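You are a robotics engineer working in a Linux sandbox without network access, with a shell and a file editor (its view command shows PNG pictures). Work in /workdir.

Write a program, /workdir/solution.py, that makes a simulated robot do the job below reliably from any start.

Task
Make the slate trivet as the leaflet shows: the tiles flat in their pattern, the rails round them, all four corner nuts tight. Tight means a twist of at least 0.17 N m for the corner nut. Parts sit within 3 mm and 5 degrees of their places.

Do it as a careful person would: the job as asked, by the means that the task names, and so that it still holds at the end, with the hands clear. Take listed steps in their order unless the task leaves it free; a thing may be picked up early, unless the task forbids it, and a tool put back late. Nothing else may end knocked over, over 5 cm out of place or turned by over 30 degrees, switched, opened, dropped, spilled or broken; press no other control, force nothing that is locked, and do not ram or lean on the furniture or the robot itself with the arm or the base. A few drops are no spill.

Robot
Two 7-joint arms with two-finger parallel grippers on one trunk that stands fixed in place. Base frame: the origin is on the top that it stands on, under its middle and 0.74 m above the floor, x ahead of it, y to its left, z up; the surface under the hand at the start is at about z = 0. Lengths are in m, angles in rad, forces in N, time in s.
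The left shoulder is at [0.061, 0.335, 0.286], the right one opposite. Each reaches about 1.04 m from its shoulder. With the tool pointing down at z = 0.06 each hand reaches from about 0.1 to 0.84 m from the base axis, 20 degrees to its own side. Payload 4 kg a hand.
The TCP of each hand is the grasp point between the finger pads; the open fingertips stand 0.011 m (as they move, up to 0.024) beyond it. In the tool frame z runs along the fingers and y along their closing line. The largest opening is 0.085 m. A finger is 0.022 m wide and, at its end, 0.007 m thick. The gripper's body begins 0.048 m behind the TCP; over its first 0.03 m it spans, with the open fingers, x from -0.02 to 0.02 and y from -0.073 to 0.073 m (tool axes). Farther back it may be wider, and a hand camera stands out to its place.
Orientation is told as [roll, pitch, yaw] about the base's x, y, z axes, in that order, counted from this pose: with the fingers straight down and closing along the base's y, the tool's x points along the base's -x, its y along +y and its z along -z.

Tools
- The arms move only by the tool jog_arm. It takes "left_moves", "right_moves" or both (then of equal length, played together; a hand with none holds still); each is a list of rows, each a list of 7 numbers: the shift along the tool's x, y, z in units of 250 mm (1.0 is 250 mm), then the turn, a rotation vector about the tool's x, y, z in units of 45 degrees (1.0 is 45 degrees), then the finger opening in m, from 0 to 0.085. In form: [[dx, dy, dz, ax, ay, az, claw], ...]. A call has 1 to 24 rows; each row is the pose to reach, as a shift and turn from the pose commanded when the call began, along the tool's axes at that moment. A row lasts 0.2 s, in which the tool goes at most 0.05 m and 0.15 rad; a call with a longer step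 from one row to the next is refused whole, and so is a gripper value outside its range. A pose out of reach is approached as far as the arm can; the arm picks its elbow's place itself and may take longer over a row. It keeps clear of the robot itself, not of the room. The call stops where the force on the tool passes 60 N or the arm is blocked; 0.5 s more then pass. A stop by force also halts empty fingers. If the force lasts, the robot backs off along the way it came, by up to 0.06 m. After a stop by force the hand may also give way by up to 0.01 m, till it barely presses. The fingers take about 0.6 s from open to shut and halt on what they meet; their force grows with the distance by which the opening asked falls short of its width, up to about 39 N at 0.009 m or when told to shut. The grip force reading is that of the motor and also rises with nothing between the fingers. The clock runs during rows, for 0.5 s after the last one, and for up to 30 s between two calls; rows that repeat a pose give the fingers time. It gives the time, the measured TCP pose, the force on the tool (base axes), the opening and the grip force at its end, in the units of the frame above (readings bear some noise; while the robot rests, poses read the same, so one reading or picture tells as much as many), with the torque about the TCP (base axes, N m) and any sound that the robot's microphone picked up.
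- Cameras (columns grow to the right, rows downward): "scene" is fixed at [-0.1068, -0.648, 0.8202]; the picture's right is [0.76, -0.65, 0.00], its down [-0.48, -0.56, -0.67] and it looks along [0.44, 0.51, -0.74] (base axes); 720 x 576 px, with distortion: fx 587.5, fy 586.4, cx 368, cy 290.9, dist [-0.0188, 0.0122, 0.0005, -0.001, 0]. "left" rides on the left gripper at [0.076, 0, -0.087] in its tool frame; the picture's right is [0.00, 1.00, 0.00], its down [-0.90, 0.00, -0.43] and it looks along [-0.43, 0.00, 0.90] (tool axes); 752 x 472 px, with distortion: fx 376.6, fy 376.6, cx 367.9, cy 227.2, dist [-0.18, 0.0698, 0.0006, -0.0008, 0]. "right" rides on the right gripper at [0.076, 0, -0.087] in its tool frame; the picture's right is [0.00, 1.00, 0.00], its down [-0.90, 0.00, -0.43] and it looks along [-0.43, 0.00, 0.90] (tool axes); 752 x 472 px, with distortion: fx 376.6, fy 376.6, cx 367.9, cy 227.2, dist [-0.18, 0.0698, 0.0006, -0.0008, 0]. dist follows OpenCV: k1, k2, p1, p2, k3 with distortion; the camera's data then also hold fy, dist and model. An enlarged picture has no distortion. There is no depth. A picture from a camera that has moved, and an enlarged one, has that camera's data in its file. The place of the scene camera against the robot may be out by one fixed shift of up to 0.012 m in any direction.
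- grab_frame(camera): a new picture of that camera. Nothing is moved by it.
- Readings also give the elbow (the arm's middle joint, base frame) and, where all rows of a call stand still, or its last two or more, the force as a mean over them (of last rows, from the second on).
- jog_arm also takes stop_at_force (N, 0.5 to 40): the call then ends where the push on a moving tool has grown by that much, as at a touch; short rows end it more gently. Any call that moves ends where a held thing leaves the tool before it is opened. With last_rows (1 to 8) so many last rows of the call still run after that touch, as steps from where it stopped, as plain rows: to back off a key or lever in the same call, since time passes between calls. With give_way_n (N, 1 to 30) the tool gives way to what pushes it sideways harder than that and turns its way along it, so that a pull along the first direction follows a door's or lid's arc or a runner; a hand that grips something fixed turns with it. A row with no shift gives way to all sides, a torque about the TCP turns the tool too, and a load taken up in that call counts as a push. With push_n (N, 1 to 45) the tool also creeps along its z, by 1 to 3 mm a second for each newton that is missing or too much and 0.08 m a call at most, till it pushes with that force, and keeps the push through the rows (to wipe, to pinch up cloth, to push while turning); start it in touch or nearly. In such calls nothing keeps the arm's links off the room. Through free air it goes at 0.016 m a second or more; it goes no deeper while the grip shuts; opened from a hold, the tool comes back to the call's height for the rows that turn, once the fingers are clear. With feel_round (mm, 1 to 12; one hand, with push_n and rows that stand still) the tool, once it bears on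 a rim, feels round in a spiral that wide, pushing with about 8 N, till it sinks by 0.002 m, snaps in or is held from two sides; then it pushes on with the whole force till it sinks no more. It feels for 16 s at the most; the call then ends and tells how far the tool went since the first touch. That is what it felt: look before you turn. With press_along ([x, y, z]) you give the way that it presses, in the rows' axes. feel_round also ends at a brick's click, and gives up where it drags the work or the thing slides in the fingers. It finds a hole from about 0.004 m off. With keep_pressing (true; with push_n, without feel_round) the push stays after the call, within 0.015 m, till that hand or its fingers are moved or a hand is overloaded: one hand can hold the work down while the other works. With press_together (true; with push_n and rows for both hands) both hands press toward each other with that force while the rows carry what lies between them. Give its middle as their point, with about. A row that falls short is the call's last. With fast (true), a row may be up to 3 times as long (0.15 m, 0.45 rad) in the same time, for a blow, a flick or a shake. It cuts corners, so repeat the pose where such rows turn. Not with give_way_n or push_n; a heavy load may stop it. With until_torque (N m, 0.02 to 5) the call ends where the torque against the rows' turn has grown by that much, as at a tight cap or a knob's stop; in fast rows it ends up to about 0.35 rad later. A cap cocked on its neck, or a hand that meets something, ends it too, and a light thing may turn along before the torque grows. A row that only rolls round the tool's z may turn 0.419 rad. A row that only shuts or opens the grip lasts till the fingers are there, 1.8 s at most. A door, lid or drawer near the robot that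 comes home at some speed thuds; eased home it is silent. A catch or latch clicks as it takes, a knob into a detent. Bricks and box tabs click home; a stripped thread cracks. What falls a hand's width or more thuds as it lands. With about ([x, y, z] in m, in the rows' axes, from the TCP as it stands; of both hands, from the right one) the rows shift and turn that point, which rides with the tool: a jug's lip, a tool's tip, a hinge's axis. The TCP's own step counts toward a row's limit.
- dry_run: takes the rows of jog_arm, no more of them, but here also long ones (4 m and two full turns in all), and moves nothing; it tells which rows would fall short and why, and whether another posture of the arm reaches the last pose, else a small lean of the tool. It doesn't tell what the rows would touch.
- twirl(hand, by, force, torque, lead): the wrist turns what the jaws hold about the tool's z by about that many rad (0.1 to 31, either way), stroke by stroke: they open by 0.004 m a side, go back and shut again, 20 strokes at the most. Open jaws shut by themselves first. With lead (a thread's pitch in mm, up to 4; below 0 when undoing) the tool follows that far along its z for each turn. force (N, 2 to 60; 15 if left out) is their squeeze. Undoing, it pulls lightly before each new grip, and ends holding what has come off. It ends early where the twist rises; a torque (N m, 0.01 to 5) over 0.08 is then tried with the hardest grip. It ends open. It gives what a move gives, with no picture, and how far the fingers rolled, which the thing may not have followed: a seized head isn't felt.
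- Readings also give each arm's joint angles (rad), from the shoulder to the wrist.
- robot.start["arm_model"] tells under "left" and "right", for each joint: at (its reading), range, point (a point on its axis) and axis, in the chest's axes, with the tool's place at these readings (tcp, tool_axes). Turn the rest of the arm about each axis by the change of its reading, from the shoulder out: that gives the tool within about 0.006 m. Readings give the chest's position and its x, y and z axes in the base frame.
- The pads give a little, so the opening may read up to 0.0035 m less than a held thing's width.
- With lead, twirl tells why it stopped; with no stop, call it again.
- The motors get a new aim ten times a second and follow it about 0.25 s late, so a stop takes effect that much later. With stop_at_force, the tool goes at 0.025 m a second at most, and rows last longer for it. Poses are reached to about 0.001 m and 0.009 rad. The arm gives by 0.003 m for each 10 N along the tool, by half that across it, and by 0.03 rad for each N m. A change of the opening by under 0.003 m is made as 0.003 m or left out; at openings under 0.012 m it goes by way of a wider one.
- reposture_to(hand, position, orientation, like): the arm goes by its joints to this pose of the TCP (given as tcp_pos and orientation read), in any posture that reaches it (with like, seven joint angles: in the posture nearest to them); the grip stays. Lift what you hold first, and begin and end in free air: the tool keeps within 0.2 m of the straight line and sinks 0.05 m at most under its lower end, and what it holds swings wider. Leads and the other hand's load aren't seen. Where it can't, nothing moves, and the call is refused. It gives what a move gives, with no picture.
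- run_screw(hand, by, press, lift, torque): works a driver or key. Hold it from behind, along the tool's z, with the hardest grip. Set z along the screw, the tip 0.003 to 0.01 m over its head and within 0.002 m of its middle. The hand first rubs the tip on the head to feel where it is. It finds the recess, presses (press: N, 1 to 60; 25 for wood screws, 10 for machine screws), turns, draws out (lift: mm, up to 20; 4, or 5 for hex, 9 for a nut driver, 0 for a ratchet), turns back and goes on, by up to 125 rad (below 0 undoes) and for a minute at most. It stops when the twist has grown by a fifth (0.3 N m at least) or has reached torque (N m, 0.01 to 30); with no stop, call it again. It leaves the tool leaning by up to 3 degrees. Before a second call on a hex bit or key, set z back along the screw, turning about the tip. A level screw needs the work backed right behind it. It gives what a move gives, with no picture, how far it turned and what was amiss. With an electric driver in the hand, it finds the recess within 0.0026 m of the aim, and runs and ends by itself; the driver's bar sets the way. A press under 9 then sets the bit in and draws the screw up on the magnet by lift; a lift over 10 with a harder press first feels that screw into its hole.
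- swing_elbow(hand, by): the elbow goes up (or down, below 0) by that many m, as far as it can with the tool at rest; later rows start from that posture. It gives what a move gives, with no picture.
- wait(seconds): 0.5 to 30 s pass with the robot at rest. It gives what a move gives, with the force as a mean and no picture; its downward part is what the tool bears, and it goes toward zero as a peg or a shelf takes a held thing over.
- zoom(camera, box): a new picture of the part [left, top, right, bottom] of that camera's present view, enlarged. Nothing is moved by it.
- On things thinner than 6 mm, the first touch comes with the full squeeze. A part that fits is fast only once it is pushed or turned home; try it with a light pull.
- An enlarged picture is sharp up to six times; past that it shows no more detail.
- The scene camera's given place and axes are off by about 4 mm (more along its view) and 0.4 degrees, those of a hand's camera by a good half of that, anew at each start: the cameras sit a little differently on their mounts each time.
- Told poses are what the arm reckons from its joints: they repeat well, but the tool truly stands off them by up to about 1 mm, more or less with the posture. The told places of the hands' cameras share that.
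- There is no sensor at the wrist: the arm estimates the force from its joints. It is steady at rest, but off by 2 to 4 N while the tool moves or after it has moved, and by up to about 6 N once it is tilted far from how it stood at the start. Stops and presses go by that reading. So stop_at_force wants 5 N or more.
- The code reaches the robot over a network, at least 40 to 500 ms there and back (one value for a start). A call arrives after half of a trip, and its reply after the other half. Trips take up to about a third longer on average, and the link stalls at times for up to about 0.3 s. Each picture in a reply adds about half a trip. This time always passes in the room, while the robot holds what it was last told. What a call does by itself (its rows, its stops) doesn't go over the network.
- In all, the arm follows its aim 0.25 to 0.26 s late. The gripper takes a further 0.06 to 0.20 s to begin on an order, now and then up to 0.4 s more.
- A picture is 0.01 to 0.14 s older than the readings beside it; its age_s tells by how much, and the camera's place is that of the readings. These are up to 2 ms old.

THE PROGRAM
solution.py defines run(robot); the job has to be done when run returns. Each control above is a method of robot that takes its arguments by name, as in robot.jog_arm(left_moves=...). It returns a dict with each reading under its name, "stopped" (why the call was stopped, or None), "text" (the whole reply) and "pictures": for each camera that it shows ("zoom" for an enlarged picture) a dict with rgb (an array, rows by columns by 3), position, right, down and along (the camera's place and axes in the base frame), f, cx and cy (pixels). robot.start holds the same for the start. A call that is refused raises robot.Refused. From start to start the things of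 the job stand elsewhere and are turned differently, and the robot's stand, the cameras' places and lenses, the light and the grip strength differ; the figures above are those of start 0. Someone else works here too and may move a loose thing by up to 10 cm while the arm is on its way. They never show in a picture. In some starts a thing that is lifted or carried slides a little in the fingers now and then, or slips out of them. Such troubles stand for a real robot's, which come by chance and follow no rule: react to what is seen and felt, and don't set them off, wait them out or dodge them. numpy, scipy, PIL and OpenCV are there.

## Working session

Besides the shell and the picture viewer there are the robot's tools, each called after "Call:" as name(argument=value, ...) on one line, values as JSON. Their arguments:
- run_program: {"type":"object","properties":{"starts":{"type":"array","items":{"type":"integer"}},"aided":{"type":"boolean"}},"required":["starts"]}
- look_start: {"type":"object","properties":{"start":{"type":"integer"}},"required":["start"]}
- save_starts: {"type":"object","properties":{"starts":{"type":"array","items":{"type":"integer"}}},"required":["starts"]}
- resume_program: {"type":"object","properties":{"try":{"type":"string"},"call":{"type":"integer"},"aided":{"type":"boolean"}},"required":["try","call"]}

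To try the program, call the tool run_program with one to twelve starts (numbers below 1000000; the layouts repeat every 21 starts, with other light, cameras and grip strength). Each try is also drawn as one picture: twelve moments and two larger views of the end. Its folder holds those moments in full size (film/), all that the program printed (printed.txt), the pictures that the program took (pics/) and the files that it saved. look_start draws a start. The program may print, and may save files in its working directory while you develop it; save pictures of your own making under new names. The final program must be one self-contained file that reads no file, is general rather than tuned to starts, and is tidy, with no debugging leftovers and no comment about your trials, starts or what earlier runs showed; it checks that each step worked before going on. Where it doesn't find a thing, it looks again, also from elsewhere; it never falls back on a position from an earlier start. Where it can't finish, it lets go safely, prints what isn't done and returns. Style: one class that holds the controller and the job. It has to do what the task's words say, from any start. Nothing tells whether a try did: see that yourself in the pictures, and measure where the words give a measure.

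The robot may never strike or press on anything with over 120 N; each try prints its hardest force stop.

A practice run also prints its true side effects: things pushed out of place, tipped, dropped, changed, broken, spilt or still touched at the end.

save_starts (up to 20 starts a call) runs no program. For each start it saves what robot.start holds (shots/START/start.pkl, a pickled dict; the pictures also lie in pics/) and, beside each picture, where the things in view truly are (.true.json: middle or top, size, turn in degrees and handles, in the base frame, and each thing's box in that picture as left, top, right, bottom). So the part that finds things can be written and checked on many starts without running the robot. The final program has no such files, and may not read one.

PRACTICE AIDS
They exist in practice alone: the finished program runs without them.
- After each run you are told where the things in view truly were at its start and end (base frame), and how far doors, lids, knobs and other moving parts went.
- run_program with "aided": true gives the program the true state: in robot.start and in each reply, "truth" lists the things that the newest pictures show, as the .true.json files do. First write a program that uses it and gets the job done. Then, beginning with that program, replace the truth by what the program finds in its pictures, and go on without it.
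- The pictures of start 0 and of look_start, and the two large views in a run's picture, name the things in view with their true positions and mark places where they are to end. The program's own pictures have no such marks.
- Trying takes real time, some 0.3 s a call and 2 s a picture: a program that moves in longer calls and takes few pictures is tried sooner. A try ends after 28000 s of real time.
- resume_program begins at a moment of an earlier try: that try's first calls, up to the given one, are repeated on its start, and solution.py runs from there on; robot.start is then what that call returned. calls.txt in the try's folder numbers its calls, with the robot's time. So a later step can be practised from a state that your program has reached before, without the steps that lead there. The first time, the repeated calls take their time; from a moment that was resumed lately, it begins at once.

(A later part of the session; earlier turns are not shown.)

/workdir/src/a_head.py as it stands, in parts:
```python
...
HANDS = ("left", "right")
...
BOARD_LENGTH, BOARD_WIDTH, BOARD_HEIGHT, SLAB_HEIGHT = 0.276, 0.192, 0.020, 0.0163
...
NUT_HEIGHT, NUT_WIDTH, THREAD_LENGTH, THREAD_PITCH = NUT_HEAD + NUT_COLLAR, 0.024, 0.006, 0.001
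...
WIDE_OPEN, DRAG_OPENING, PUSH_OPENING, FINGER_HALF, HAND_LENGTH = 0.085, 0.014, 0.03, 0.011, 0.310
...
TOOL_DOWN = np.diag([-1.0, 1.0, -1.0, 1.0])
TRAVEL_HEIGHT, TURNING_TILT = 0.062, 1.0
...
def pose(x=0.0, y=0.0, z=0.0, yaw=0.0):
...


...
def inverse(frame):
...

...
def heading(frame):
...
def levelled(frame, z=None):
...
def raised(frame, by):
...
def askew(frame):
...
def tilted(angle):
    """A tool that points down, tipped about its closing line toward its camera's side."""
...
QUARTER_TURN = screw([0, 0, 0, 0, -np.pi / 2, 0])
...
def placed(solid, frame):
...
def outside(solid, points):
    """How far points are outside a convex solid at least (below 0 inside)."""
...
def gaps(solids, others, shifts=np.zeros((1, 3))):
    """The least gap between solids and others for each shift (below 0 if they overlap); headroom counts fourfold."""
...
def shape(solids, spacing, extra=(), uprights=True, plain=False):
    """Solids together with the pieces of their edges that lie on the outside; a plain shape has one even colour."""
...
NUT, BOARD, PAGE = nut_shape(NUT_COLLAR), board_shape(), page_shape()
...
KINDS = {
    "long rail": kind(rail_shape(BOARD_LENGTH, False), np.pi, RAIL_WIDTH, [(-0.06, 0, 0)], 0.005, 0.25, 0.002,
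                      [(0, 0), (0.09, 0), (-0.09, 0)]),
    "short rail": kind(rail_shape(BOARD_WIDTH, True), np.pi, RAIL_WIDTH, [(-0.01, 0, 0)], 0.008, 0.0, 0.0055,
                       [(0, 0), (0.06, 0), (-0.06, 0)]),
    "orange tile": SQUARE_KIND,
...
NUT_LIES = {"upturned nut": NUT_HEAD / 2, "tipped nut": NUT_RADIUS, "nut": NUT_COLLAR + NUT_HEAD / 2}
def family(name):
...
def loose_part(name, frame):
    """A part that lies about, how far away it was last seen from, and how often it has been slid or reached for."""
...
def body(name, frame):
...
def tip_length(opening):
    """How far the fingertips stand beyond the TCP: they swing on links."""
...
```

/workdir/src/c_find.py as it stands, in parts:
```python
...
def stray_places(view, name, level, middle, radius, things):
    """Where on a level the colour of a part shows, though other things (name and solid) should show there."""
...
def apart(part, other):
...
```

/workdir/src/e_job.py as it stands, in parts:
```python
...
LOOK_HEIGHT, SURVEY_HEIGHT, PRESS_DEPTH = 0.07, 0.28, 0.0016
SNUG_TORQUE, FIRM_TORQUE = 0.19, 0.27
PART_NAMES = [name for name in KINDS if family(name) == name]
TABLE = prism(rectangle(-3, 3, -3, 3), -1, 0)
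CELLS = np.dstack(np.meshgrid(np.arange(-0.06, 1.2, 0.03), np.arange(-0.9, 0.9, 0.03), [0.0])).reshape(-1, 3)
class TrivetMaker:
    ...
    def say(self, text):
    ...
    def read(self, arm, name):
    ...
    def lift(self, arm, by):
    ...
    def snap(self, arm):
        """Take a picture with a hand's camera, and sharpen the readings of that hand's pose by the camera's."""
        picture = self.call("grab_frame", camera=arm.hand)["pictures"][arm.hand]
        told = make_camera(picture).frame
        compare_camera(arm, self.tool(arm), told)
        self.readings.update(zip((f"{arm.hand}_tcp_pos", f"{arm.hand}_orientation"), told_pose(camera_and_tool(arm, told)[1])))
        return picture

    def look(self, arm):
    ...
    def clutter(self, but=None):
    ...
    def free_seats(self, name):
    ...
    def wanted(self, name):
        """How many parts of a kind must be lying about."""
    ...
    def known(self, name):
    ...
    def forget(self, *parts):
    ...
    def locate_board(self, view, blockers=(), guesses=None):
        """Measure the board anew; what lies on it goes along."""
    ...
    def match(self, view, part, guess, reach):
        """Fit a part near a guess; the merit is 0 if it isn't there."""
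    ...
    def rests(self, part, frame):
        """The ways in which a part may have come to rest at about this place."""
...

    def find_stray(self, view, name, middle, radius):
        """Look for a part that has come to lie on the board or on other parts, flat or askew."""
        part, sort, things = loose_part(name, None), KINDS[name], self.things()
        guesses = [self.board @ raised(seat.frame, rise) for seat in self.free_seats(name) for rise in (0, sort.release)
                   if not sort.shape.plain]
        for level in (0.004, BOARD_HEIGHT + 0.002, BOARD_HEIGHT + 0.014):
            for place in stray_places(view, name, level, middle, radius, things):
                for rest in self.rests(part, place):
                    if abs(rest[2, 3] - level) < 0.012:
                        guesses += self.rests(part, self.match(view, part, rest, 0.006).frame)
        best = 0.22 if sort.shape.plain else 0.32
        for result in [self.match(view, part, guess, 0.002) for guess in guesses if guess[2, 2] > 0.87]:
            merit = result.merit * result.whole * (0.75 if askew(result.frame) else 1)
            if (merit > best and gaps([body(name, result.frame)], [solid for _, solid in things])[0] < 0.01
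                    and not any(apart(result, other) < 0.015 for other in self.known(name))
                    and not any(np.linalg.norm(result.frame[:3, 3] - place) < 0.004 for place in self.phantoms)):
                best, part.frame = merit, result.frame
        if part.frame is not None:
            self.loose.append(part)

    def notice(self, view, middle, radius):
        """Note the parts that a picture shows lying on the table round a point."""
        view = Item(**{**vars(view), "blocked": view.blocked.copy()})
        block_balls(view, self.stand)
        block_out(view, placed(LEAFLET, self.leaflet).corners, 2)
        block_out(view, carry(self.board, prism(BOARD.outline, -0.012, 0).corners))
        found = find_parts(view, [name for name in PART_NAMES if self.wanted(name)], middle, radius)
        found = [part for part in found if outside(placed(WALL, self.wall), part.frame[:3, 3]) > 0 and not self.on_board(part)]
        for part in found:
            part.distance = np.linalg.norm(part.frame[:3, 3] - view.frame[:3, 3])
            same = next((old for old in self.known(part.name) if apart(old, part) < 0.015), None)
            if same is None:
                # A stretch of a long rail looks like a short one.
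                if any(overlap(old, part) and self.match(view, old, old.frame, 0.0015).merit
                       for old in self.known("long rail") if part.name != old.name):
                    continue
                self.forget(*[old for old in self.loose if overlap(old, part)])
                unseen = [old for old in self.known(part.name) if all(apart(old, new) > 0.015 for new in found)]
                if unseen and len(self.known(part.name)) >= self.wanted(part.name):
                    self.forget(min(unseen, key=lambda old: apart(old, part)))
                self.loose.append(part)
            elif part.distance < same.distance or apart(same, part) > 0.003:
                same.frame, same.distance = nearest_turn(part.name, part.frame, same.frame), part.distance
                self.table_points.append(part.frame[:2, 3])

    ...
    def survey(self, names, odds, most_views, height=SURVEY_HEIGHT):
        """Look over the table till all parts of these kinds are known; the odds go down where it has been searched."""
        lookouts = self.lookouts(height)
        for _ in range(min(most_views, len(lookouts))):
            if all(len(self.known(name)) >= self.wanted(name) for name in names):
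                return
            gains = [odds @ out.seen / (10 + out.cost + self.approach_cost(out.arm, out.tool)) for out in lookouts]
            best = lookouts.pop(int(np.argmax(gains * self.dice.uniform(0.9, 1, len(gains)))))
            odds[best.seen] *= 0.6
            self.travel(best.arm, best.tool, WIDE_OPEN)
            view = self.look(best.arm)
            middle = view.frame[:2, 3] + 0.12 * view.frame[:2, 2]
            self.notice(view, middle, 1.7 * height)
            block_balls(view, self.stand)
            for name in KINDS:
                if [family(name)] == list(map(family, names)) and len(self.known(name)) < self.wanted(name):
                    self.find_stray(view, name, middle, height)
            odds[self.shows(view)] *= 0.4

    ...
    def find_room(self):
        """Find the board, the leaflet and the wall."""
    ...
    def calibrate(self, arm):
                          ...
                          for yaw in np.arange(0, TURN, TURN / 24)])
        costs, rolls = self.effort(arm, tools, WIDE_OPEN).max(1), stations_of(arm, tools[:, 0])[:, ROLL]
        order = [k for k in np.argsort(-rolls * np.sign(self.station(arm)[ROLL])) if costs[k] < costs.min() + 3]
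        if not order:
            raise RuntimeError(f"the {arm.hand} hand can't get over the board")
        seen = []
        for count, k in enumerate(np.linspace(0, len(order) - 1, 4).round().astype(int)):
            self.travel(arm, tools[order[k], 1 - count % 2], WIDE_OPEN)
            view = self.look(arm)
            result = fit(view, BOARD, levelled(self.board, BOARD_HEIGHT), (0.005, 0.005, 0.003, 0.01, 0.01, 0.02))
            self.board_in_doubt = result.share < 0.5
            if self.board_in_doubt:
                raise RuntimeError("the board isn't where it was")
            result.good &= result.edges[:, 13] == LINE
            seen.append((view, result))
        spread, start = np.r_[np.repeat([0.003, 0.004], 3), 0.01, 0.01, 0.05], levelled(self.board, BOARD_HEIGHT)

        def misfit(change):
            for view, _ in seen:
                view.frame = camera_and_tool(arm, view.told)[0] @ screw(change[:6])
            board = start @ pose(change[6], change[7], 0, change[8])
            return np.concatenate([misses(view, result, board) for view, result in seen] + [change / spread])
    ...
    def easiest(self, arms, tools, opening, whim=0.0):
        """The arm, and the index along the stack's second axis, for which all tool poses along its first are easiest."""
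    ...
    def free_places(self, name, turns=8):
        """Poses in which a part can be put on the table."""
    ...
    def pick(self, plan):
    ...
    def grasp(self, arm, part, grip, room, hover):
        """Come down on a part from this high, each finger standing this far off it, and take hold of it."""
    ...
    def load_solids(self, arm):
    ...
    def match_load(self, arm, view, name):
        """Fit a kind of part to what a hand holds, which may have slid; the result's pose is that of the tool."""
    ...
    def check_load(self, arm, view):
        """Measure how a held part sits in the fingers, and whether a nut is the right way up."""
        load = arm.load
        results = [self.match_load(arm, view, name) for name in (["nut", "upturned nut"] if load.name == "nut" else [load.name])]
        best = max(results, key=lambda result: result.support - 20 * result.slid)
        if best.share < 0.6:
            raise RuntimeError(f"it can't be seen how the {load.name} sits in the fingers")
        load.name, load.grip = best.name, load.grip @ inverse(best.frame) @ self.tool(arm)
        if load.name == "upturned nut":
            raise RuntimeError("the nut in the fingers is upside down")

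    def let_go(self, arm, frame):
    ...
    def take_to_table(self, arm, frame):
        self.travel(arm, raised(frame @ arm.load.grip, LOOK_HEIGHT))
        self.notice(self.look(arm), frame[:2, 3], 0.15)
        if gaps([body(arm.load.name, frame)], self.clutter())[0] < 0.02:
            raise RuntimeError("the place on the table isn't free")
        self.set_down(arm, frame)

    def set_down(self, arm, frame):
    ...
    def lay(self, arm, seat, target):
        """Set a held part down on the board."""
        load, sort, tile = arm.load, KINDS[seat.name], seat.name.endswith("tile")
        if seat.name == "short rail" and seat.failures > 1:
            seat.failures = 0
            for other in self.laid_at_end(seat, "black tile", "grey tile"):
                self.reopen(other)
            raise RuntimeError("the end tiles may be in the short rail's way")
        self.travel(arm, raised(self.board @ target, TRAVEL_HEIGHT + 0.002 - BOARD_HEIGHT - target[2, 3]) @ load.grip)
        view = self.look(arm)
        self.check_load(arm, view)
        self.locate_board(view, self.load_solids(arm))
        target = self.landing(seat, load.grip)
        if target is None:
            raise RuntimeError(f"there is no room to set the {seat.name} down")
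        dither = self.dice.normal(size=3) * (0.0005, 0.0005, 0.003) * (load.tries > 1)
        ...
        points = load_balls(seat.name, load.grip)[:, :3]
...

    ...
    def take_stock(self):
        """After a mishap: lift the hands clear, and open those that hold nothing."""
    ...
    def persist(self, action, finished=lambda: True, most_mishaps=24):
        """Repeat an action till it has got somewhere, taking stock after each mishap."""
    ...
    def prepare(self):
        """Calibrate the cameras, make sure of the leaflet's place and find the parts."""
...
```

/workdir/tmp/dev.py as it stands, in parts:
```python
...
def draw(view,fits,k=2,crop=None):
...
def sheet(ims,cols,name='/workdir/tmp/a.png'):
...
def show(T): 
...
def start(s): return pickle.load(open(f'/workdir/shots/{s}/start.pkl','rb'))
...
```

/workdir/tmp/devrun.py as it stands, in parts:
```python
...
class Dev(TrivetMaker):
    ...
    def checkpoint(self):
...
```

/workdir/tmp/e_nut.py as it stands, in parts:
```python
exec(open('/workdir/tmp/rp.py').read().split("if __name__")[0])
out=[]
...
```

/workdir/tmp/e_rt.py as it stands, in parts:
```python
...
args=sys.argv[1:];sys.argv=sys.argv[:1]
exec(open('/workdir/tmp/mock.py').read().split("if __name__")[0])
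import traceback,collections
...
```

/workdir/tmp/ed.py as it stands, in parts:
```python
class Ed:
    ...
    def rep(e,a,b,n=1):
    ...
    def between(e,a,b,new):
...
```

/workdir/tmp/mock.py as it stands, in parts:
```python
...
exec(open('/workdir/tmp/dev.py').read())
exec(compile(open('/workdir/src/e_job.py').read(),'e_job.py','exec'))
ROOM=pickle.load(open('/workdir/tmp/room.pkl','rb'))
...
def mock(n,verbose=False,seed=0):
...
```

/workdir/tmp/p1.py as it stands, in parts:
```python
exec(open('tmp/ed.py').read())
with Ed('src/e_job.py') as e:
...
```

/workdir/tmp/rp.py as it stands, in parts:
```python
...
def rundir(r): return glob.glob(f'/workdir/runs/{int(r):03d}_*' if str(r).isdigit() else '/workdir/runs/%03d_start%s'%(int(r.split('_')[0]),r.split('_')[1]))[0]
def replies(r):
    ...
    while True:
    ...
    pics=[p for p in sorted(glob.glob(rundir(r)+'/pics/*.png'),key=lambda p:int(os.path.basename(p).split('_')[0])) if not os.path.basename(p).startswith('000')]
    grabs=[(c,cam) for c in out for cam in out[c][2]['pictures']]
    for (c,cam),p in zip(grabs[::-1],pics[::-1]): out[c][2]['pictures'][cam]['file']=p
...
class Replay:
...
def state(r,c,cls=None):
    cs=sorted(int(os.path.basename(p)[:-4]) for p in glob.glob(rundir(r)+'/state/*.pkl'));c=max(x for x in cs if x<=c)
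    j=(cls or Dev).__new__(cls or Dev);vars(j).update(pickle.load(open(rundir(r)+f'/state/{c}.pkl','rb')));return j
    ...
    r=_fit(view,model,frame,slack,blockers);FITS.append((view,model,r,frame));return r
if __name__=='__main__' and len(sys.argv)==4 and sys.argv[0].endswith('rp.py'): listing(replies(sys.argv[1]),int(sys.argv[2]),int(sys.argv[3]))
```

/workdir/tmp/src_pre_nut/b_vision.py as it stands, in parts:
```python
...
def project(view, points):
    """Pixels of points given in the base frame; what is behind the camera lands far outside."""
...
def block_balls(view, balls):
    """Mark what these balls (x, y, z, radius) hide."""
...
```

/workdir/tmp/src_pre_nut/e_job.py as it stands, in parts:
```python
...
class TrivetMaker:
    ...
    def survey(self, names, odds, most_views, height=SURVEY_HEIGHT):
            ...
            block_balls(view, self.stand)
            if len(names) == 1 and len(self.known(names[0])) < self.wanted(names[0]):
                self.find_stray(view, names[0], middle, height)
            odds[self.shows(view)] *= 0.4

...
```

```bash
cd /workdir; python - <<'E'
exec(open('tmp/ed.py').read())
with Ed('src/e_job.py') as e:
    e.rep('''            for name in KINDS:
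                if [family(name)] == list(map(family, names)) and len(self.known(name)) < self.wanted(name):
                    self.find_stray(view, name, middle, height)
''','''            if len(names) == 1 and len(self.known(names[0])) < self.wanted(names[0]):
                self.find_stray(view, names[0], middle, height)
''')
    e.between('''    def find_stray(self, view, name, middle, radius):''','''    def notice(self, view, middle, radius):''','''    def strays(self, view, name, middle, radius):
        """Where a picture may show a part on the board or on other parts, flat or askew: the merit of each, and the part."""
        part, sort, things = loose_part(name, None), KINDS[name], self.things()
        guesses = [self.board @ raised(seat.frame, rise) for seat in self.free_seats(name) for rise in (0, sort.release)
                   if not sort.shape.plain and name == seat.name]
        for level in (0.004, BOARD_HEIGHT + 0.002, BOARD_HEIGHT + 0.014):
            for place in stray_places(view, name, level, middle, radius, things):
                for rest in self.rests(part, place):
                    if abs(rest[2, 3] - level) < 0.012:
                        guesses += self.rests(part, self.match(view, part, rest, 0.006).frame)
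        for result in [self.match(view, part, guess, 0.002) for guess in guesses if guess[2, 2] > 0.87]:
            merit = result.merit * result.whole * (0.75 if askew(result.frame) else 1)
            if (merit > (0.22 if sort.shape.plain else 0.32)
                    and gaps([body(name, result.frame)], [solid for _, solid in things])[0] < (0.01 if name in PART_NAMES else 1)
                    and not any(apart(result, other) < 0.015 for other in self.known(name))
                    and not any(np.linalg.norm(result.frame[:3, 3] - place) < 0.004 for place in self.phantoms)):
                yield merit, loose_part(name, result.frame)

    def find_stray(self, view, name, middle, radius):
        """Note the likeliest place of a part that doesn't lie as parts do at the start."""
        found = [pair for lie in KINDS if family(lie) == family(name) for pair in self.strays(view, lie, middle, radius)]
        if found:
            self.loose.append(max(found, key=lambda pair: pair[0])[1])

''')
s=open('tmp/mock.py').read().replace("for name in KINDS:","for name in PART_NAMES:");open('tmp/mock.py','w').write(s)
E
cat > tmp/devflip.py <<'E'
exec(open('/workdir/tmp/devrun.py').read().split("def run(robot)")[0])


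class Flip(Dev):
    def nut_pick(self):
        seats = self.steps[-1]
        parts = [self.known("nut")[-1]]
        plan = self.plan_pick(parts, seats) or self.plan_pick(parts, seats, True)
        self.pick(plan)
        return plan.arm

    def spoil(self, arm, quarters):
        load, sites = arm.load, self.free_places(arm.load.name, 40)
        load.grip = pose(yaw=-heading(load.grip @ TOOL_DOWN)) @ load.grip
        sites = sites[outside(placed(BOARD.body, self.board), sites[:, :3, 3]) > 0.11]
        sites = sites[[min(outside(s, f[:3, 3]) for s in self.clutter()) > 0.055 for f in sites]]
        leaning = [load.grip] + [pose(z=0.025) @ tilted(TURNING_TILT - turn) for turn in np.linspace(0, np.pi / 2, 4)]
        self.take_to_table(arm, sites[self.easiest([arm], sites @ np.array(leaning)[:, None], NUT_WIDTH + 0.01)[1]])
        for b, a in [(0.009, 0.0127), (0.0127, 0.005)][:quarters]:
            part = self.let_go(arm, levelled(self.tool(arm) @ inverse(arm.load.grip), 0))
            self.snap(arm)
            x, z = 0.0015 + FINGER_HALF * np.array([np.cos(TURNING_TILT), np.sin(TURNING_TILT)]) - (a, b)
            tool = pose(x, 0, z) @ tilted(TURNING_TILT) @ pose(z=-tip_length(NUT_WIDTH))
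            before, after = pose(z=b) @ tool, pose(z=a) @ QUARTER_TURN @ tool
            self.lift(arm, 0.006)
            self.grasp(arm, part, before, 0.004, 0.006)
            self.snap(arm)
            arm.load.grip = after @ inverse(before) @ arm.load.grip
            self.lift(arm, 0.03)
            self.set_down(arm, part.frame)
            self.snap(arm)
        part = self.let_go(arm, levelled(self.tool(arm) @ inverse(arm.load.grip), 0))
        self.lift(arm, LOOK_HEIGHT)
        self.snap(arm)
        self.forget(part)
        self.lost = part
        self.say(f"spoiled {quarters} at {part.frame[:3, 3]} yaw {heading(part.frame)}")

    def advance(self):
        if not any(arm.load for arm in self.arms) and not self.lost and all(p.name == "nut" for p in self.known("nut")) and self.fixed:
            self.fixed = False
            self.round += 1
            self.checkpoint()
            arm = self.nut_pick()
            if not arm.load:
                self.fixed = True
                return
            return self.spoil(arm, 1 + self.round % 2)
        self.say(f"known {[(p.name, p.frame[:3, 3].round(4), round(heading(p.frame), 2)) for p in self.known('nut')]}")
        return super().advance()

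    def turn_upright(self, arm):
        super().turn_upright(arm)
        self.say("turned upright")
        self.fixed = True
        self.count_fixed += 1

    def check_load(self, arm, view):
        super().check_load(arm, view)
        raise RuntimeError("NOT SEEN AS UPTURNED")

    def plan_pick(self, parts, seats, table=False):
        return super().plan_pick([self.known("nut")[-1]], seats, table)

    def work(self):
        self.find_room()
        self.prepare()
        self.round, self.fixed, self.count_fixed = 0, True, 0
        for seat in self.seats:
            seat.done = seat.name != "nut"
        try:
            self.persist(self.advance, lambda: self.count_fixed >= 2, 6)
        except RuntimeError as e:
            self.say(e)
        self.take_stock()


def run(robot):
    Flip(robot).work()
E
./build.sh tmp/devflip.py
```

```text
2334 solution.py
```

Call:
run_program(starts=[1])

```text
start 1: the program ran to its end; ended at 295 s after 183 calls; force stops 0; side effects: none; picture: runs/027_start1/film.png
truly, at the start (base frame, m): trivet board middle [0.445, -0.001, 0.025], turned -93.0 degrees; long rail middle [0.132, -0.043, 0.008], turned 107.0 degrees; short rail middle [0.458, 0.197, 0.008], turned 4.0 degrees; long rail middle [0.251, -0.008, 0.008], turned -103.0 degrees; short rail middle [0.44, -0.193, 0.008], turned 2.0 degrees; orange square tile middle [0.566, 0.316, 0.006], turned 34.0 degrees; orange square tile middle [0.574, -0.269, 0.006], turned 38.0 degrees; green square tile middle [0.208, -0.466, 0.006], turned 180.0 degrees; green square tile middle [0.68, 0.398, 0.006], turned -173.0 degrees; beige corner tile middle [0.391, 0.307, 0.006], turned -93.0 degrees; beige corner tile middle [0.408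, -0.263, 0.006], turned -100.0 degrees; beige corner tile middle [0.528, -0.388, 0.006], turned 157.0 degrees; beige corner tile middle [0.271, 0.343, 0.006], turned -114.0 degrees; black end tile middle [0.171, -0.318, 0.006], turned -11.0 degrees; grey end tile middle [0.206, 0.229, 0.006], turned -155.0 degrees; grey end tile middle [0.459, 0.511, 0.006], turned -56.0 degrees
truly, at the end (base frame, m): trivet board middle [0.445, -0.001, 0.025], turned -93.0 degrees; long rail middle [0.132, -0.043, 0.008], turned 107.0 degrees; short rail middle [0.458, 0.197, 0.008], turned 4.0 degrees; long rail middle [0.251, -0.008, 0.008], turned -103.0 degrees; short rail middle [0.44, -0.193, 0.008], turned 2.0 degrees; orange square tile middle [0.566, 0.316, 0.006], turned 34.0 degrees; orange square tile middle [0.574, -0.269, 0.006], turned 38.0 degrees; green square tile middle [0.208, -0.466, 0.006], turned 180.0 degrees; green square tile middle [0.68, 0.398, 0.006], turned -173.0 degrees; beige corner tile middle [0.391, 0.307, 0.006], turned -93.0 degrees; beige corner tile middle [0.408, -0.263, 0.006], turned -100.0 degrees; beige corner tile middle [0.528, -0.388, 0.006], turned 157.0 degrees; beige corner tile middle [0.271, 0.343, 0.006], turned -114.0 degrees; black end tile middle [0.171, -0.318, 0.006], turned -11.0 degrees; grey end tile middle [0.206, 0.229, 0.006], turned -155.0 degrees; grey end tile middle [0.459, 0.511, 0.006], turned -56.0 degrees
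  119.5 s  [65] spoiled 2 at [ 0.44603011 -0.42724868  0.        ] yaw 1.4269938526281103
  119.5 s  [65] known [('nut', array([0.4667, 0.2656, 0.    ]), np.float64(-0.0)), ('nut', array([0.186 , 0.3459, 0.    ]), np.float64(-0.0)), ('nut', array([ 0.3481, -0.3979,  0.    ]), np.float64(0.0))]
  121.4 s  [67] known [('nut', array([0.4667, 0.2656, 0.    ]), np.float64(-0.0)), ('nut', array([0.186 , 0.3459, 0.    ]), np.float64(-0.0)), ('nut', array([ 0.3481, -0.3979,  0.    ]), np.float64(0.0)), ('upturned nut', array([ 0.4455, -0.4263,  0.    ]), np.float64(-0.0))]
  130.9 s  [72] known [('nut', array([0.4667, 0.2656, 0.    ]), np.float64(-0.0)), ('nut', array([0.186 , 0.3459, 0.    ]), np.float64(-0.0)), ('nut', array([ 0.3477, -0.3976,  0.    ]), np.float64(0.0))]
  165.5 s  [98] turned upright
  199.5 s  [123] spoiled 1 at [0.19807336 0.08402772 0.        ] yaw -0.6783548932562052
  199.5 s  [123] known [('nut', array([0.4667, 0.2656, 0.    ]), np.float64(-0.0)), ('nut', array([0.186 , 0.3459, 0.    ]), np.float64(-0.0)), ('nut', array([ 0.3483, -0.3974,  0.    ]), np.float64(0.0))]
  207.6 s  [126] known [('nut', array([0.4667, 0.2656, 0.    ]), np.float64(-0.0)), ('nut', array([0.186 , 0.3459, 0.    ]), np.float64(-0.0)), ('nut', array([ 0.3483, -0.3974,  0.    ]), np.float64(0.0)), ('tipped nut', array([0.1985, 0.0847, 0.    ]), np.float64(-0.67))]
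  218.9 s  [131] known [('nut', array([0.4667, 0.2656, 0.    ]), np.float64(-0.0)), ('nut', array([0.186 , 0.3459, 0.    ]), np.float64(-0.0)), ('nut', array([ 0.3483, -0.3974,  0.    ]), np.float64(0.0))]
  238.8 s  [147] the nut isn't where it was
  246.6 s  [151] known [('nut', array([0.4667, 0.2656, 0.    ]), np.float64(-0.0)), ('nut', array([0.186 , 0.3459, 0.    ]), np.float64(-0.0)), ('nut', array([ 0.3483, -0.3974,  0.    ]), np.float64(0.0))]
  248.6 s  [153] known [('nut', array([0.4667, 0.2656, 0.    ]), np.float64(-0.0)), ('nut', array([0.186 , 0.3459, 0.    ]), np.float64(-0.0)), ('nut', array([ 0.3483, -0.3974,  0.    ]), np.float64(0.0)), ('upturned nut', array([0.185 , 0.0347, 0.    ]), np.float64(-0.0))]
  258.6 s  [158] known [('nut', array([0.4667, 0.2656, 0.    ]), np.float64(-0.0)), ('nut', array([0.186 , 0.3459, 0.    ]), np.float64(-0.0)), ('nut', array([ 0.3483, -0.3974,  0.    ]), np.float64(0.0))]
  292.9 s  [182] turned upright
```

```bash
cd /workdir; python tmp/rp.py 27_1 38 183 | cut -c1-200 | grep -n "grab\|stop\|touch" | cut -c1-200 | head -80; cat > tmp/crops.py <<'E'
import sys
args=sys.argv[1:];sys.argv=sys.argv[:1]
exec(open('/workdir/tmp/rp.py').read().split("if __name__")[0])
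R=replies(args[0]);ims=[];box=eval(args[3]) if len(args)>3 else (200,110,540,400);k=float(args[4]) if len(args)>4 else .75
for c in range(int(args[1]),int(args[2])+1):
    if c in R and R[c][0]=='grab_frame':
        p=R[c][2]['pictures'][R[c][1]['camera']];im=np.array(Image.open(p['file']).convert('RGB'))[box[1]:box[3],box[0]:box[2]]
        im=cv2.resize(im,None,fx=k,fy=k,interpolation=cv2.INTER_AREA);cv2.putText(im,str(c),(2,14),0,.5,(0,255,0));ims.append(im)
sheet(ims,max(1,int(1560/ims[0].shape[1])))
E
python tmp/crops.py 27_1 36 183
```

```text
2:39 87.9 grab r 0  [445.9 -430.0 25.2 | -0.11 -0.11 81.47] op 0.0317 gf 0 F [0.5 0.1 0.6] Tz 0.25  ['051_right.png']
6:43 94.7 grab r 0  [448.5 -413.9 30.4 | -0.00 57.41 81.42] op 0.0320 gf 0 F [-1.8 -0.5 -2.9] Tz 0.46  ['056_right.png']
7:44 95.7 jog_ r 2 {'stop_at_force': 8} [447.3 -414.4 23.7 | 0.11 57.30 81.42] op 0.0320 gf 0 F [-2.4 -0.4 -1.7] Tz 0.58  
9:46 96.9 grab r 0  [448.4 -413.8 23.8 | 0.11 57.30 81.42] op 0.0248 gf 22 F [-2.4 -0.7 -1.6] Tz 0.56  ['059_right.png']
12:49 103.1 jog_ r 8 {'stop_at_force': 7} [443.2 -442.9 29.0 | 0.11 -32.72 81.65] op 0.0232 gf 22 F [ 1.4 -1.1  0.5] Tz 0.05 stopped in row 8 (right hand): the force on the tool changed by as much as 
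13:50 103.1 grab r 0  [443.2 -442.9 29.0 | 0.11 -32.72 81.65] op 0.0232 gf 22 F [ 1.4 -1.1  0.5] Tz 0.05  ['065_right.png']
15:52 104.6 grab r 0  [443.6 -443.4 29.1 | 0.11 -32.72 81.65] op 0.0304 gf 0 F [ 1.1 -1.5  0.3] Tz 0.05  ['067_right.png']
18:55 108.7 grab r 0  [448.9 -405.6 30.7 | -0.63 57.41 81.07] op 0.0304 gf 0 F [-2.3 -1.2 -2.7] Tz 0.47  ['071_right.png']
19:56 109.8 jog_ r 2 {'stop_at_force': 8} [448.7 -405.7 23.2 | -0.52 57.30 81.02] op 0.0304 gf 0 F [-3.3 -0.3 -3.4] Tz 0.56  
21:58 110.7 grab r 0  [448.7 -405.7 23.2 | -0.52 57.30 81.07] op 0.0232 gf 22 F [-3.4 -0.4 -3.2] Tz 0.56  ['074_right.png']
24:61 116.9 jog_ r 8 {'stop_at_force': 7} [444.3 -437.7 28.3 | -0.11 -32.60 81.82] op 0.0232 gf 22 F [ 1.7 -1.5  0.6] Tz 0.11 stopped in row 8 (right hand): the force on the tool changed by as much as
25:62 116.9 grab r 0  [444.3 -437.7 28.3 | -0.11 -32.60 81.82] op 0.0232 gf 22 F [ 1.7 -1.5  0.6] Tz 0.11  ['079_right.png']
28:65 119.5 grab r 0  [443.4 -438.9 98.7 | -0.11 -32.49 81.82] op 0.0304 gf 0 F [ 1.4 -0.2  0.4] Tz 0.12  ['082_right.png']
30:67 121.4 grab r 0  [468.8 -465.9 200.6 | 0.17 -0.11 92.42] op 0.0851 gf 0 F [ 0.3  1.1 -0.6] Tz -0.05  ['085_right.png']
32:69 126.5 grab r 0  [445.4 -427.4 95.9 | 0.11 0.00 72.02] op 0.0544 gf 0 F [0.1 0.  0.9] Tz 0.08  ['087_right.png']
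34:71 129.8 jog_ r 5 {'stop_at_force': 8} [444.7 -425.7 26.0 | 0.11 0.00 71.91] op 0.0403 gf 0 F [ 0.5 -0.6  1.5] Tz 0.18  
37:74 132.7 grab r 0  [454.8 -384.7 96.1 | 0.17 0.11 77.46] op 0.0243 gf 22 F [ 0.7 -0.5  0.9] Tz 0.04  ['093_right.png']
39:76 136.5 jog_ r 8 {'stop_at_force': 7} [455.2 -384.3 25.3 | 0.29 0.00 77.41] op 0.0232 gf 22 F [ 0.7 -0.4 -0.1] Tz 0.19 stopped in row 8 (right hand): the force on the tool changed by as much as wa
43:80 140.6 grab r 0  [458.7 -370.1 30.4 | -0.92 57.30 76.78] op 0.0304 gf 0 F [-1.9 -0.4 -1.9] Tz 0.42  ['100_right.png']
44:81 141.6 jog_ r 2 {'stop_at_force': 8} [458.7 -369.8 23.8 | -0.23 57.30 77.29] op 0.0304 gf 0 F [-2.5 -0.8 -2.1] Tz 0.42  
48:85 149.1 jog_ r 8 {'stop_at_force': 7} [450.9 -402.3 27.0 | 0.00 -32.60 77.58] op 0.0232 gf 22 F [ 1.4 -1.1  0.7] Tz 0.22 stopped in row 8 (right hand): the force on the tool changed by as much as 
52:89 154.0 grab r 0  [459.7 -365.7 30.1 | -0.40 57.24 77.12] op 0.0304 gf 0 F [-2.6 -0.2 -1.3] Tz 0.47  ['110_right.png']
54:91 156.1 jog_ r 2 {'stop_at_force': 8} [459.2 -366.2 24.3 | -0.34 57.18 77.29] op 0.0304 gf 0 F [-1.9 -0.2 -1.7] Tz 0.43  
58:95 163.4 jog_ r 8 {'stop_at_force': 7} [452.6 -395.5 27.1 | 0.11 -32.66 77.18] op 0.0232 gf 22 F [ 1.9 -2.6  0.7] Tz 0.29 stopped in row 8 (right hand): the force on the tool changed by as much as 
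61:98 165.5 grab r 0  [452.6 -395.0 97.1 | 0.11 -32.60 77.23] op 0.0304 gf 0 F [ 2.1 -1.3 -0.8] Tz 0.27  ['121_right.png']
63:100 167.8 grab r 0  [455.7 -381.8 96.5 | 0.06 0.11 77.18] op 0.0544 gf 0 F [1.2 0.9 0.5] Tz 0.23  ['123_right.png']
65:102 171.0 jog_ r 5 {'stop_at_force': 8} [455.0 -382.3 26.2 | 0.06 0.11 77.18] op 0.0403 gf 0 F [ 0.1 -0.5 -0.6] Tz 0.10  
69:106 180.5 grab r 0  [196.5 83.6 96.2 | 0.34 0.11 -38.90] op 0.0232 gf 22 F [ 0.9 -0.5 -0.9] Tz 0.20  ['130_right.png']
71:108 184.7 jog_ r 8 {'stop_at_force': 7} [197.7 84.3 25.7 | 0.11 0.11 -39.08] op 0.0232 gf 22 F [ 0.9 -0.9 -0.7] Tz 0.22 stopped in row 8 (right hand): the force on the tool changed by as much as wa
73:110 185.6 grab r 0  [197.7 84.2 25.6 | 0.11 0.11 -39.08] op 0.0304 gf 0 F [ 1.  -0.7 -1. ] Tz 0.22  ['135_right.png']
76:113 188.6 grab r 0  [209.8 75.3 29.8 | -0.11 57.12 -39.13] op 0.0304 gf 0 F [ 2.4  1.1 -2.9] Tz 0.45  ['138_right.png']
77:114 189.7 jog_ r 2 {'stop_at_force': 8} [209.8 75.1 23.8 | -0.11 57.18 -39.08] op 0.0304 gf 0 F [ 2.3  0.7 -3. ] Tz 0.64  
79:116 190.7 grab r 0  [209.8 75.0 23.8 | -0.11 57.12 -39.13] op 0.0232 gf 22 F [ 2.4  0.4 -2.8] Tz 0.63  ['141_right.png']
82:119 197.0 jog_ r 8 {'stop_at_force': 7} [186.0 93.4 26.8 | 0.00 -32.83 -38.90] op 0.0232 gf 22 F [-1.9 -2.   0.5] Tz 0.33 stopped in row 8 (right hand): the force on the tool changed by as much as 
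83:120 197.0 grab r 0  [186.0 93.4 26.8 | 0.00 -32.83 -38.90] op 0.0232 gf 22 F [-1.9 -2.   0.5] Tz 0.33  ['146_right.png']
86:123 199.5 grab r 0  [186.1 93.7 97.4 | 0.06 -32.60 -38.90] op 0.0304 gf 0 F [ 0.6 -1.9 -0.6] Tz 0.18  ['149_right.png']
89:126 207.6 grab r 0  [306.9 21.6 200.0 | 0.00 0.00 -125.31] op 0.0851 gf 0 F [ 0.7  0.1 -0.3] Tz -0.05  ['153_right.png']
91:128 214.4 grab r 0  [198.4 84.7 98.1 | -0.06 0.11 -38.10] op 0.0544 gf 0 F [ 1.   0.4 -1.1] Tz 0.23  ['155_right.png']
93:130 217.8 jog_ r 5 {'stop_at_force': 8} [196.8 84.6 28.1 | 0.11 -0.11 -39.19] op 0.0403 gf 0 F [ 0.5 -1.  -0.9] Tz 0.23  
96:133 220.7 grab r 0  [183.1 35.6 97.8 | 0.11 0.29 -56.32] op 0.0232 gf 22 F [ 0.5  0.  -0.4] Tz 0.24  ['161_right.png']
98:135 224.5 jog_ r 8 {'stop_at_force': 7} [183.4 35.4 27.8 | 0.00 0.23 -56.21] op 0.0232 gf 22 F [-0.2 -0.8  1.8] Tz 0.01 stopped in row 8 (right hand): the force on the tool changed by as much as wa
102:139 228.4 grab r 0  [194.1 20.6 29.7 | 0.00 57.12 -55.86] op 0.0304 gf 0 F [ 2.6 -1.  -0.9] Tz 0.35  ['167_right.png']
103:140 229.5 jog_ r 2 {'stop_at_force': 8} [193.9 20.4 24.1 | -0.29 56.89 -56.09] op 0.0304 gf 0 F [ 2.  -1.2 -0.4] Tz 0.50  
107:144 236.8 jog_ r 8 {'stop_at_force': 7} [176.8 45.0 26.1 | 0.00 -32.60 -56.09] op 0.0232 gf 22 F [-1.  -1.2  0.3] Tz 0.30 stopped in row 8 (right hand): the force on the tool changed by as much as
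110:147 238.8 grab r 0  [177.6 44.8 96.4 | 0.00 -32.43 -56.09] op 0.0304 gf 0 F [-0.3 -2.  -0.8] Tz 0.04  ['176_right.png']
116:153 248.6 grab r 0  [306.4 21.0 200.2 | -0.17 0.40 -124.79] op 0.0851 gf 0 F [ 0.4 -0.4 -0.4] Tz 0.18  ['183_right.png']
118:155 254.0 grab r 0  [185.5 34.7 95.9 | 0.29 0.11 -107.89] op 0.0544 gf 0 F [0.3 0.  0.3] Tz 0.14  ['185_right.png']
120:157 257.2 jog_ r 5 {'stop_at_force': 8} [185.2 34.1 25.6 | 0.17 0.00 -108.00] op 0.0403 gf 0 F [-0.5 -0.6  0.6] Tz 0.25  
123:160 261.5 grab r 0  [167.5 53.5 95.5 | -0.29 0.11 -48.01] op 0.0232 gf 22 F [ 2.  -1.2 -0.7] Tz 0.15  ['191_right.png']
125:162 265.2 jog_ r 8 {'stop_at_force': 7} [167.8 53.2 25.6 | -0.11 0.11 -48.07] op 0.0232 gf 22 F [ 0.2 -0.8  0. ] Tz 0.30 stopped in row 8 (right hand): the force on the tool changed by as much as 
129:166 269.1 grab r 0  [178.7 42.5 29.6 | 0.63 57.47 -47.50] op 0.0304 gf 0 F [ 1.6  0.5 -1.1] Tz 0.41  ['197_right.png']
130:167 270.2 jog_ r 2 {'stop_at_force': 8} [178.0 42.7 23.1 | 0.29 57.47 -47.67] op 0.0304 gf 0 F [ 1.7 -0.3 -0.6] Tz 0.43  
134:171 277.6 jog_ r 8 {'stop_at_force': 7} [154.9 66.1 26.1 | 0.11 -32.77 -48.19] op 0.0232 gf 22 F [-0.5 -1.8  0.8] Tz 0.38 stopped in row 8 (right hand): the force on the tool changed by as much as
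138:175 283.6 jog_ r 2 {'stop_at_force': 8} [179.8 39.2 23.5 | -0.11 57.30 -48.13] op 0.0304 gf 0 F [ 1.6 -0.1 -0.9] Tz 0.40  
142:179 290.8 jog_ r 8 {'stop_at_force': 7} [159.9 60.5 27.1 | -0.23 -32.72 -48.01] op 0.0232 gf 21 F [-1.9 -1.  -0.3] Tz 0.43 stopped in row 8 (right hand): the force on the tool changed by as much a
145:182 292.9 grab r 0  [160.4 60.5 97.4 | -0.23 -32.60 -48.13] op 0.0304 gf 0 F [-0.7 -1.6 -1.3] Tz 0.11  ['215_right.png']
```

View /workdir/tmp/a.png

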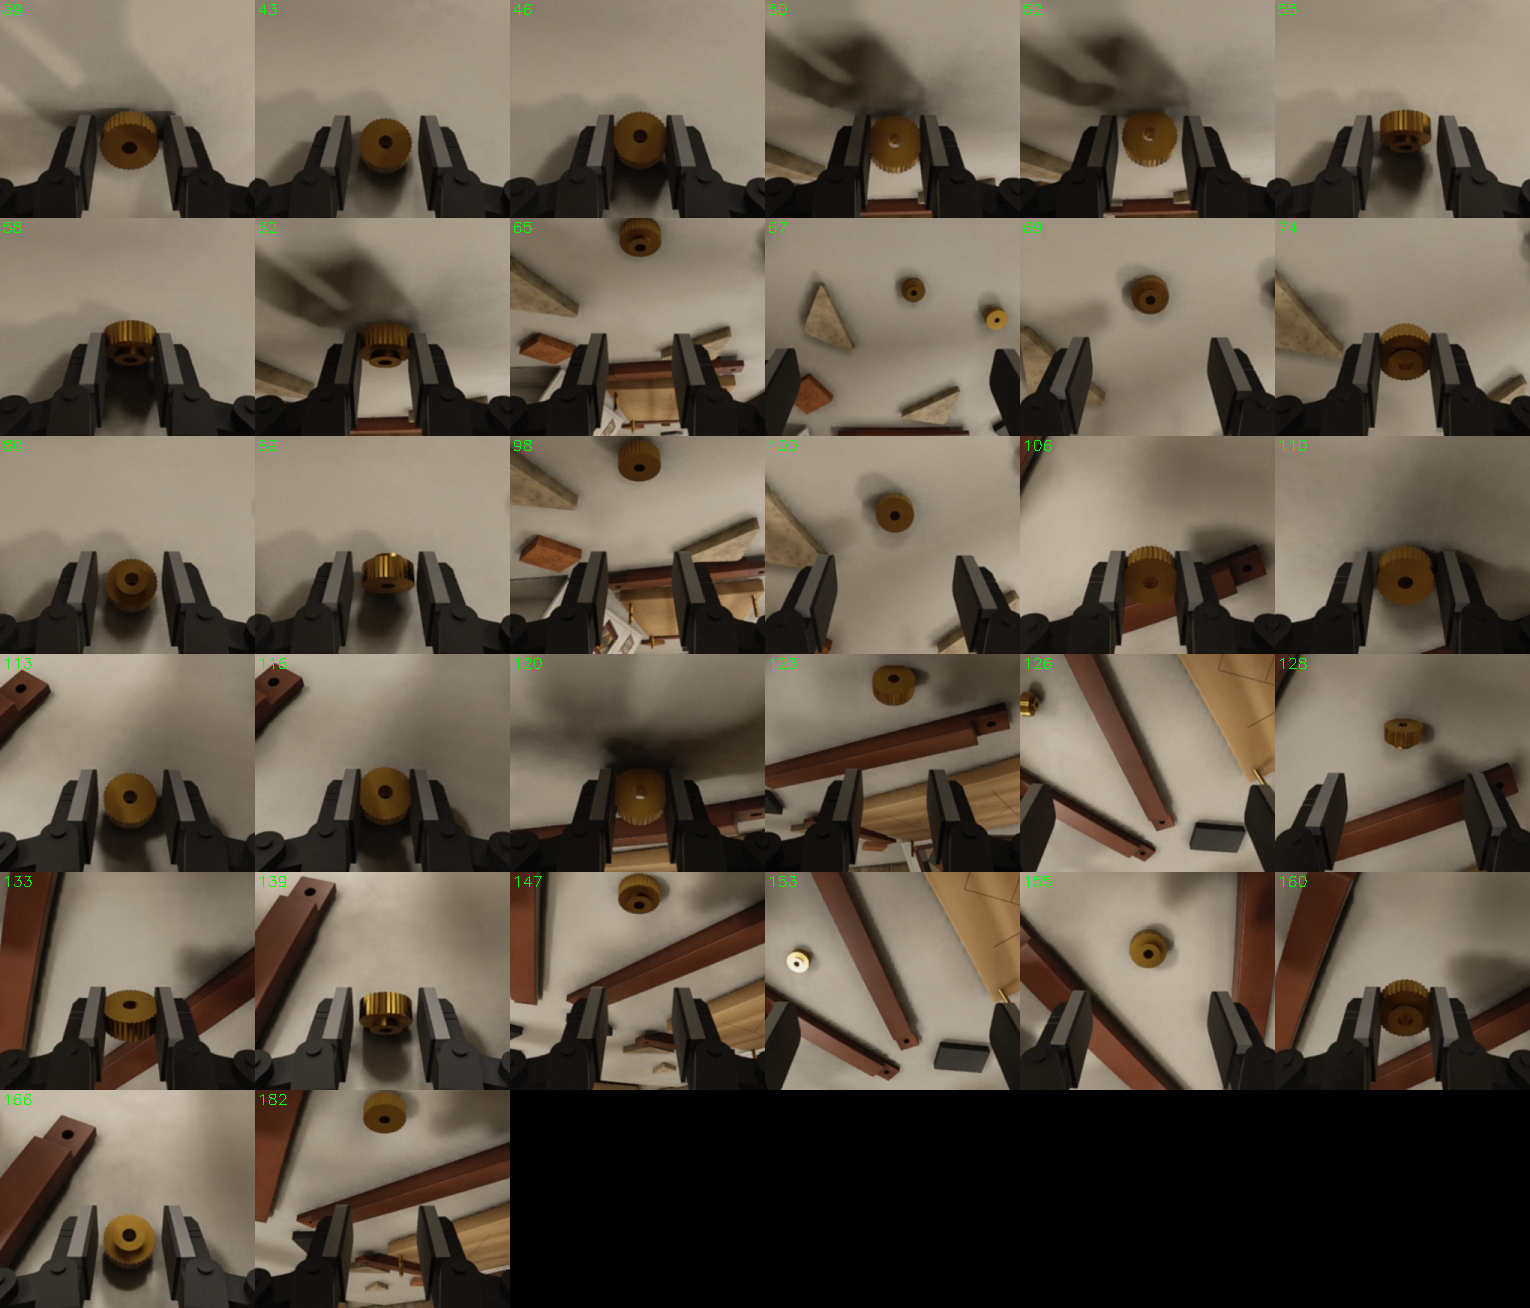

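```bash
cd /workdir; python - <<'E'
exec(open('tmp/ed.py').read())
with Ed('src/e_job.py') as e:
    e.rep('''        results = [self.match_load(arm, view, name) for name in (["nut", "upturned nut"] if load.name == "nut" else [load.name])]
''','''        results = [self.match_load(arm, view, name) for name in (FLAT_LIES if load.name in FLAT_LIES else [load.name])]
''')
    e.rep('''        if load.name == "upturned nut":
            raise RuntimeError("the nut in the fingers is upside down")
''','')
    e.rep('''        self.check_load(arm, view)
        self.locate_board(view, self.load_solids(arm))
''','''        self.check_load(arm, view)
        if load.name != seat.name:
            raise RuntimeError("the nut in the fingers is upside down")
        self.locate_board(view, self.load_solids(arm))
''')
    e.rep('''        self.notice(self.look(arm), frame[:2, 3], 0.15)
        if gaps(''','''        view = self.look(arm)
        if arm.load.name == "upturned nut":
            with suppress(RuntimeError):
                self.check_load(arm, view)
        self.notice(view, frame[:2, 3], 0.15)
        if gaps(''')
    e.rep('''PART_NAMES = [name for name in KINDS if family(name) == name]
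''','''PART_NAMES, FLAT_LIES = [name for name in KINDS if family(name) == name], ("nut", "upturned nut")
''')
E
cat > tmp/e_fp.py <<'E'
import sys
args=sys.argv[1:];sys.argv=sys.argv[:1]
exec(open('/workdir/tmp/rp.py').read().split("if __name__")[0])
ims=[]
for run in args:
    R=replies(run);n=0
    cs=sorted(int(os.path.basename(p)[:-4]) for p in glob.glob(rundir(run)+'/state/*.pkl'))
    for c in cs:
        j=state(run,c)
        if sum(s.done for s in j.seats)<16 or any(a.load for a in j.arms): continue
        k=next((k for k in range(c+1,c+5) if k in R and R[k][0]=='grab_frame'),None)
        if k is None: continue
        arm=j.arms[HANDS.index(R[k][1]['camera'])]
        j.readings.update(R[k-1][2]);j.robot=Replay(R,k-1);v=j.look(arm);block_balls(v,j.stand)
        middle=v.frame[:2,3]+.12*v.frame[:2,2];t=time.time();n+=1
        for lie in NUT_LIES:
            for merit,part in j.strays(v,lie,middle,.2):
                px=project(v,part.frame[:3,3]).astype(int);print(run,k,lie,'%.2f'%merit,show(inverse(j.board)@part.frame),px,flush=True)
                r=j.match(v,part,part.frame,.0015);x,y=np.clip(px,(50,50),(700,420));im=draw(v,[r],2,(x-50,y-50,x+50,y+50));cv2.putText(im,f'{run} {k} {lie[:3]} {merit:.2f}',(2,12),0,.45,(0,255,0));ims.append(im)
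    print(run,n,'views, %.1f s each'%(time.time()-t))
if ims: sheet(ims[:42],7,'/workdir/tmp/a%s.png'%args[0])
E
export OMP_NUM_THREADS=1 OPENBLAS_NUM_THREADS=1; python tmp/e_fp.py 26_26 26_32 26_36 > tmp/o1.txt 2>&1 & python tmp/e_fp.py 26_41 23_28 23_30 > tmp/o2.txt 2>&1; wait; cat tmp/o1.txt tmp/o2.txt | cut -c1-150
```

```text
26_26 577 tipped nut 0.56 [148.7 252.0 -17.8 | -0.15 0.07 -174.43] [142 318]
26_26 632 tipped nut 0.39 [-25.0 206.5 -19.0 | 0.14 -0.01 157.80] [ 83 106]
26_26 632 tipped nut 0.40 [-52.1 230.6 -19.0 | 0.14 -0.04 171.08] [ 77 168]
26_26 10 views, 2.3 s each
26_32 742 upturned nut 0.35 [-147.3 -169.1 -20.7 | -0.09 0.25 -137.26] [ 86 337]
26_32 742 tipped nut 0.36 [-155.6 -169.9 -20.8 | 0.25 0.08 -44.35] [ 98 343]
26_32 742 tipped nut 0.45 [-116.5 -324.6 -21.3 | 0.14 0.23 -85.66] [186 114]
26_32 742 tipped nut 0.37 [-150.4 -416.1 -21.8 | -0.26 -0.07 139.11] [290  40]
26_32 772 tipped nut 0.51 [-174.3 -172.5 -18.8 | -0.11 -0.24 118.43] [555 174]
26_32 772 tipped nut 0.35 [-220.1 -174.6 -18.8 | -0.18 -0.19 136.54] [590 231]
26_32 10 views, 3.2 s each
26_36 591 tipped nut 0.41 [-128.7 -194.5 -19.7 | -0.05 0.04 -46.22] [528 255]
26_36 650 tipped nut 0.40 [101.8 -218.2 -19.4 | -0.07 -0.00 40.12] [132 218]
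26_36 650 tipped nut 0.36 [56.4 -150.8 -19.5 | -0.04 -0.05 -5.59] [202 111]
26_36 693 tipped nut 0.46 [59.5 -159.5 -19.4 | 0.01 -0.04 2.09] [438 346]
26_36 693 tipped nut 0.38 [-21.3 -140.1 -19.5 | 0.03 -0.03 -22.23] [337 329]
26_36 8 views, 2.4 s each
26_41 683 tipped nut 0.38 [96.4 -211.4 -19.4 | 0.16 -0.01 112.22] [596 192]
26_41 9 views, 2.9 s each
23_28 569 tipped nut 0.35 [-85.1 -183.9 -19.5 | 0.10 0.01 78.18] [486  28]
23_28 10 views, 3.1 s each
23_30 422 upturned nut 0.61 [109.4 385.0 -19.8 | -0.11 0.01 -88.78] [310 274]
23_30 422 tipped nut 0.33 [114.6 376.9 -19.8 | -0.02 0.10 -17.96] [304 266]
23_30 586 upturned nut 0.43 [-35.2 -411.4 -20.1 | -0.07 0.08 -88.97] [ 56 284]
23_30 586 upturned nut 0.39 [-113.0 -390.2 -19.9 | -0.07 0.08 -88.97] [ 64 214]
23_30 586 tipped nut 0.48 [-133.8 -381.7 -19.9 | -0.10 0.01 -133.36] [ 72 191]
23_30 586 tipped nut 0.51 [-19.4 -409.2 -20.1 | -0.08 -0.05 -171.28] [ 63 298]
23_30 614 tipped nut 0.42 [-133.5 -271.8 -20.8 | 0.10 0.13 -69.42] [634 284]
23_30 12 views, 2.2 s each
```

```bash
cd /workdir; python - <<'E'
from PIL import Image
a,b=Image.open('tmp/a26_26.png'),Image.open('tmp/a26_41.png')
W=Image.new('RGB',(1400,a.height+b.height));W.paste(a,(0,0));W.paste(b,(0,a.height));W.save('tmp/a.png')
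E
```

```text
(no output)
```

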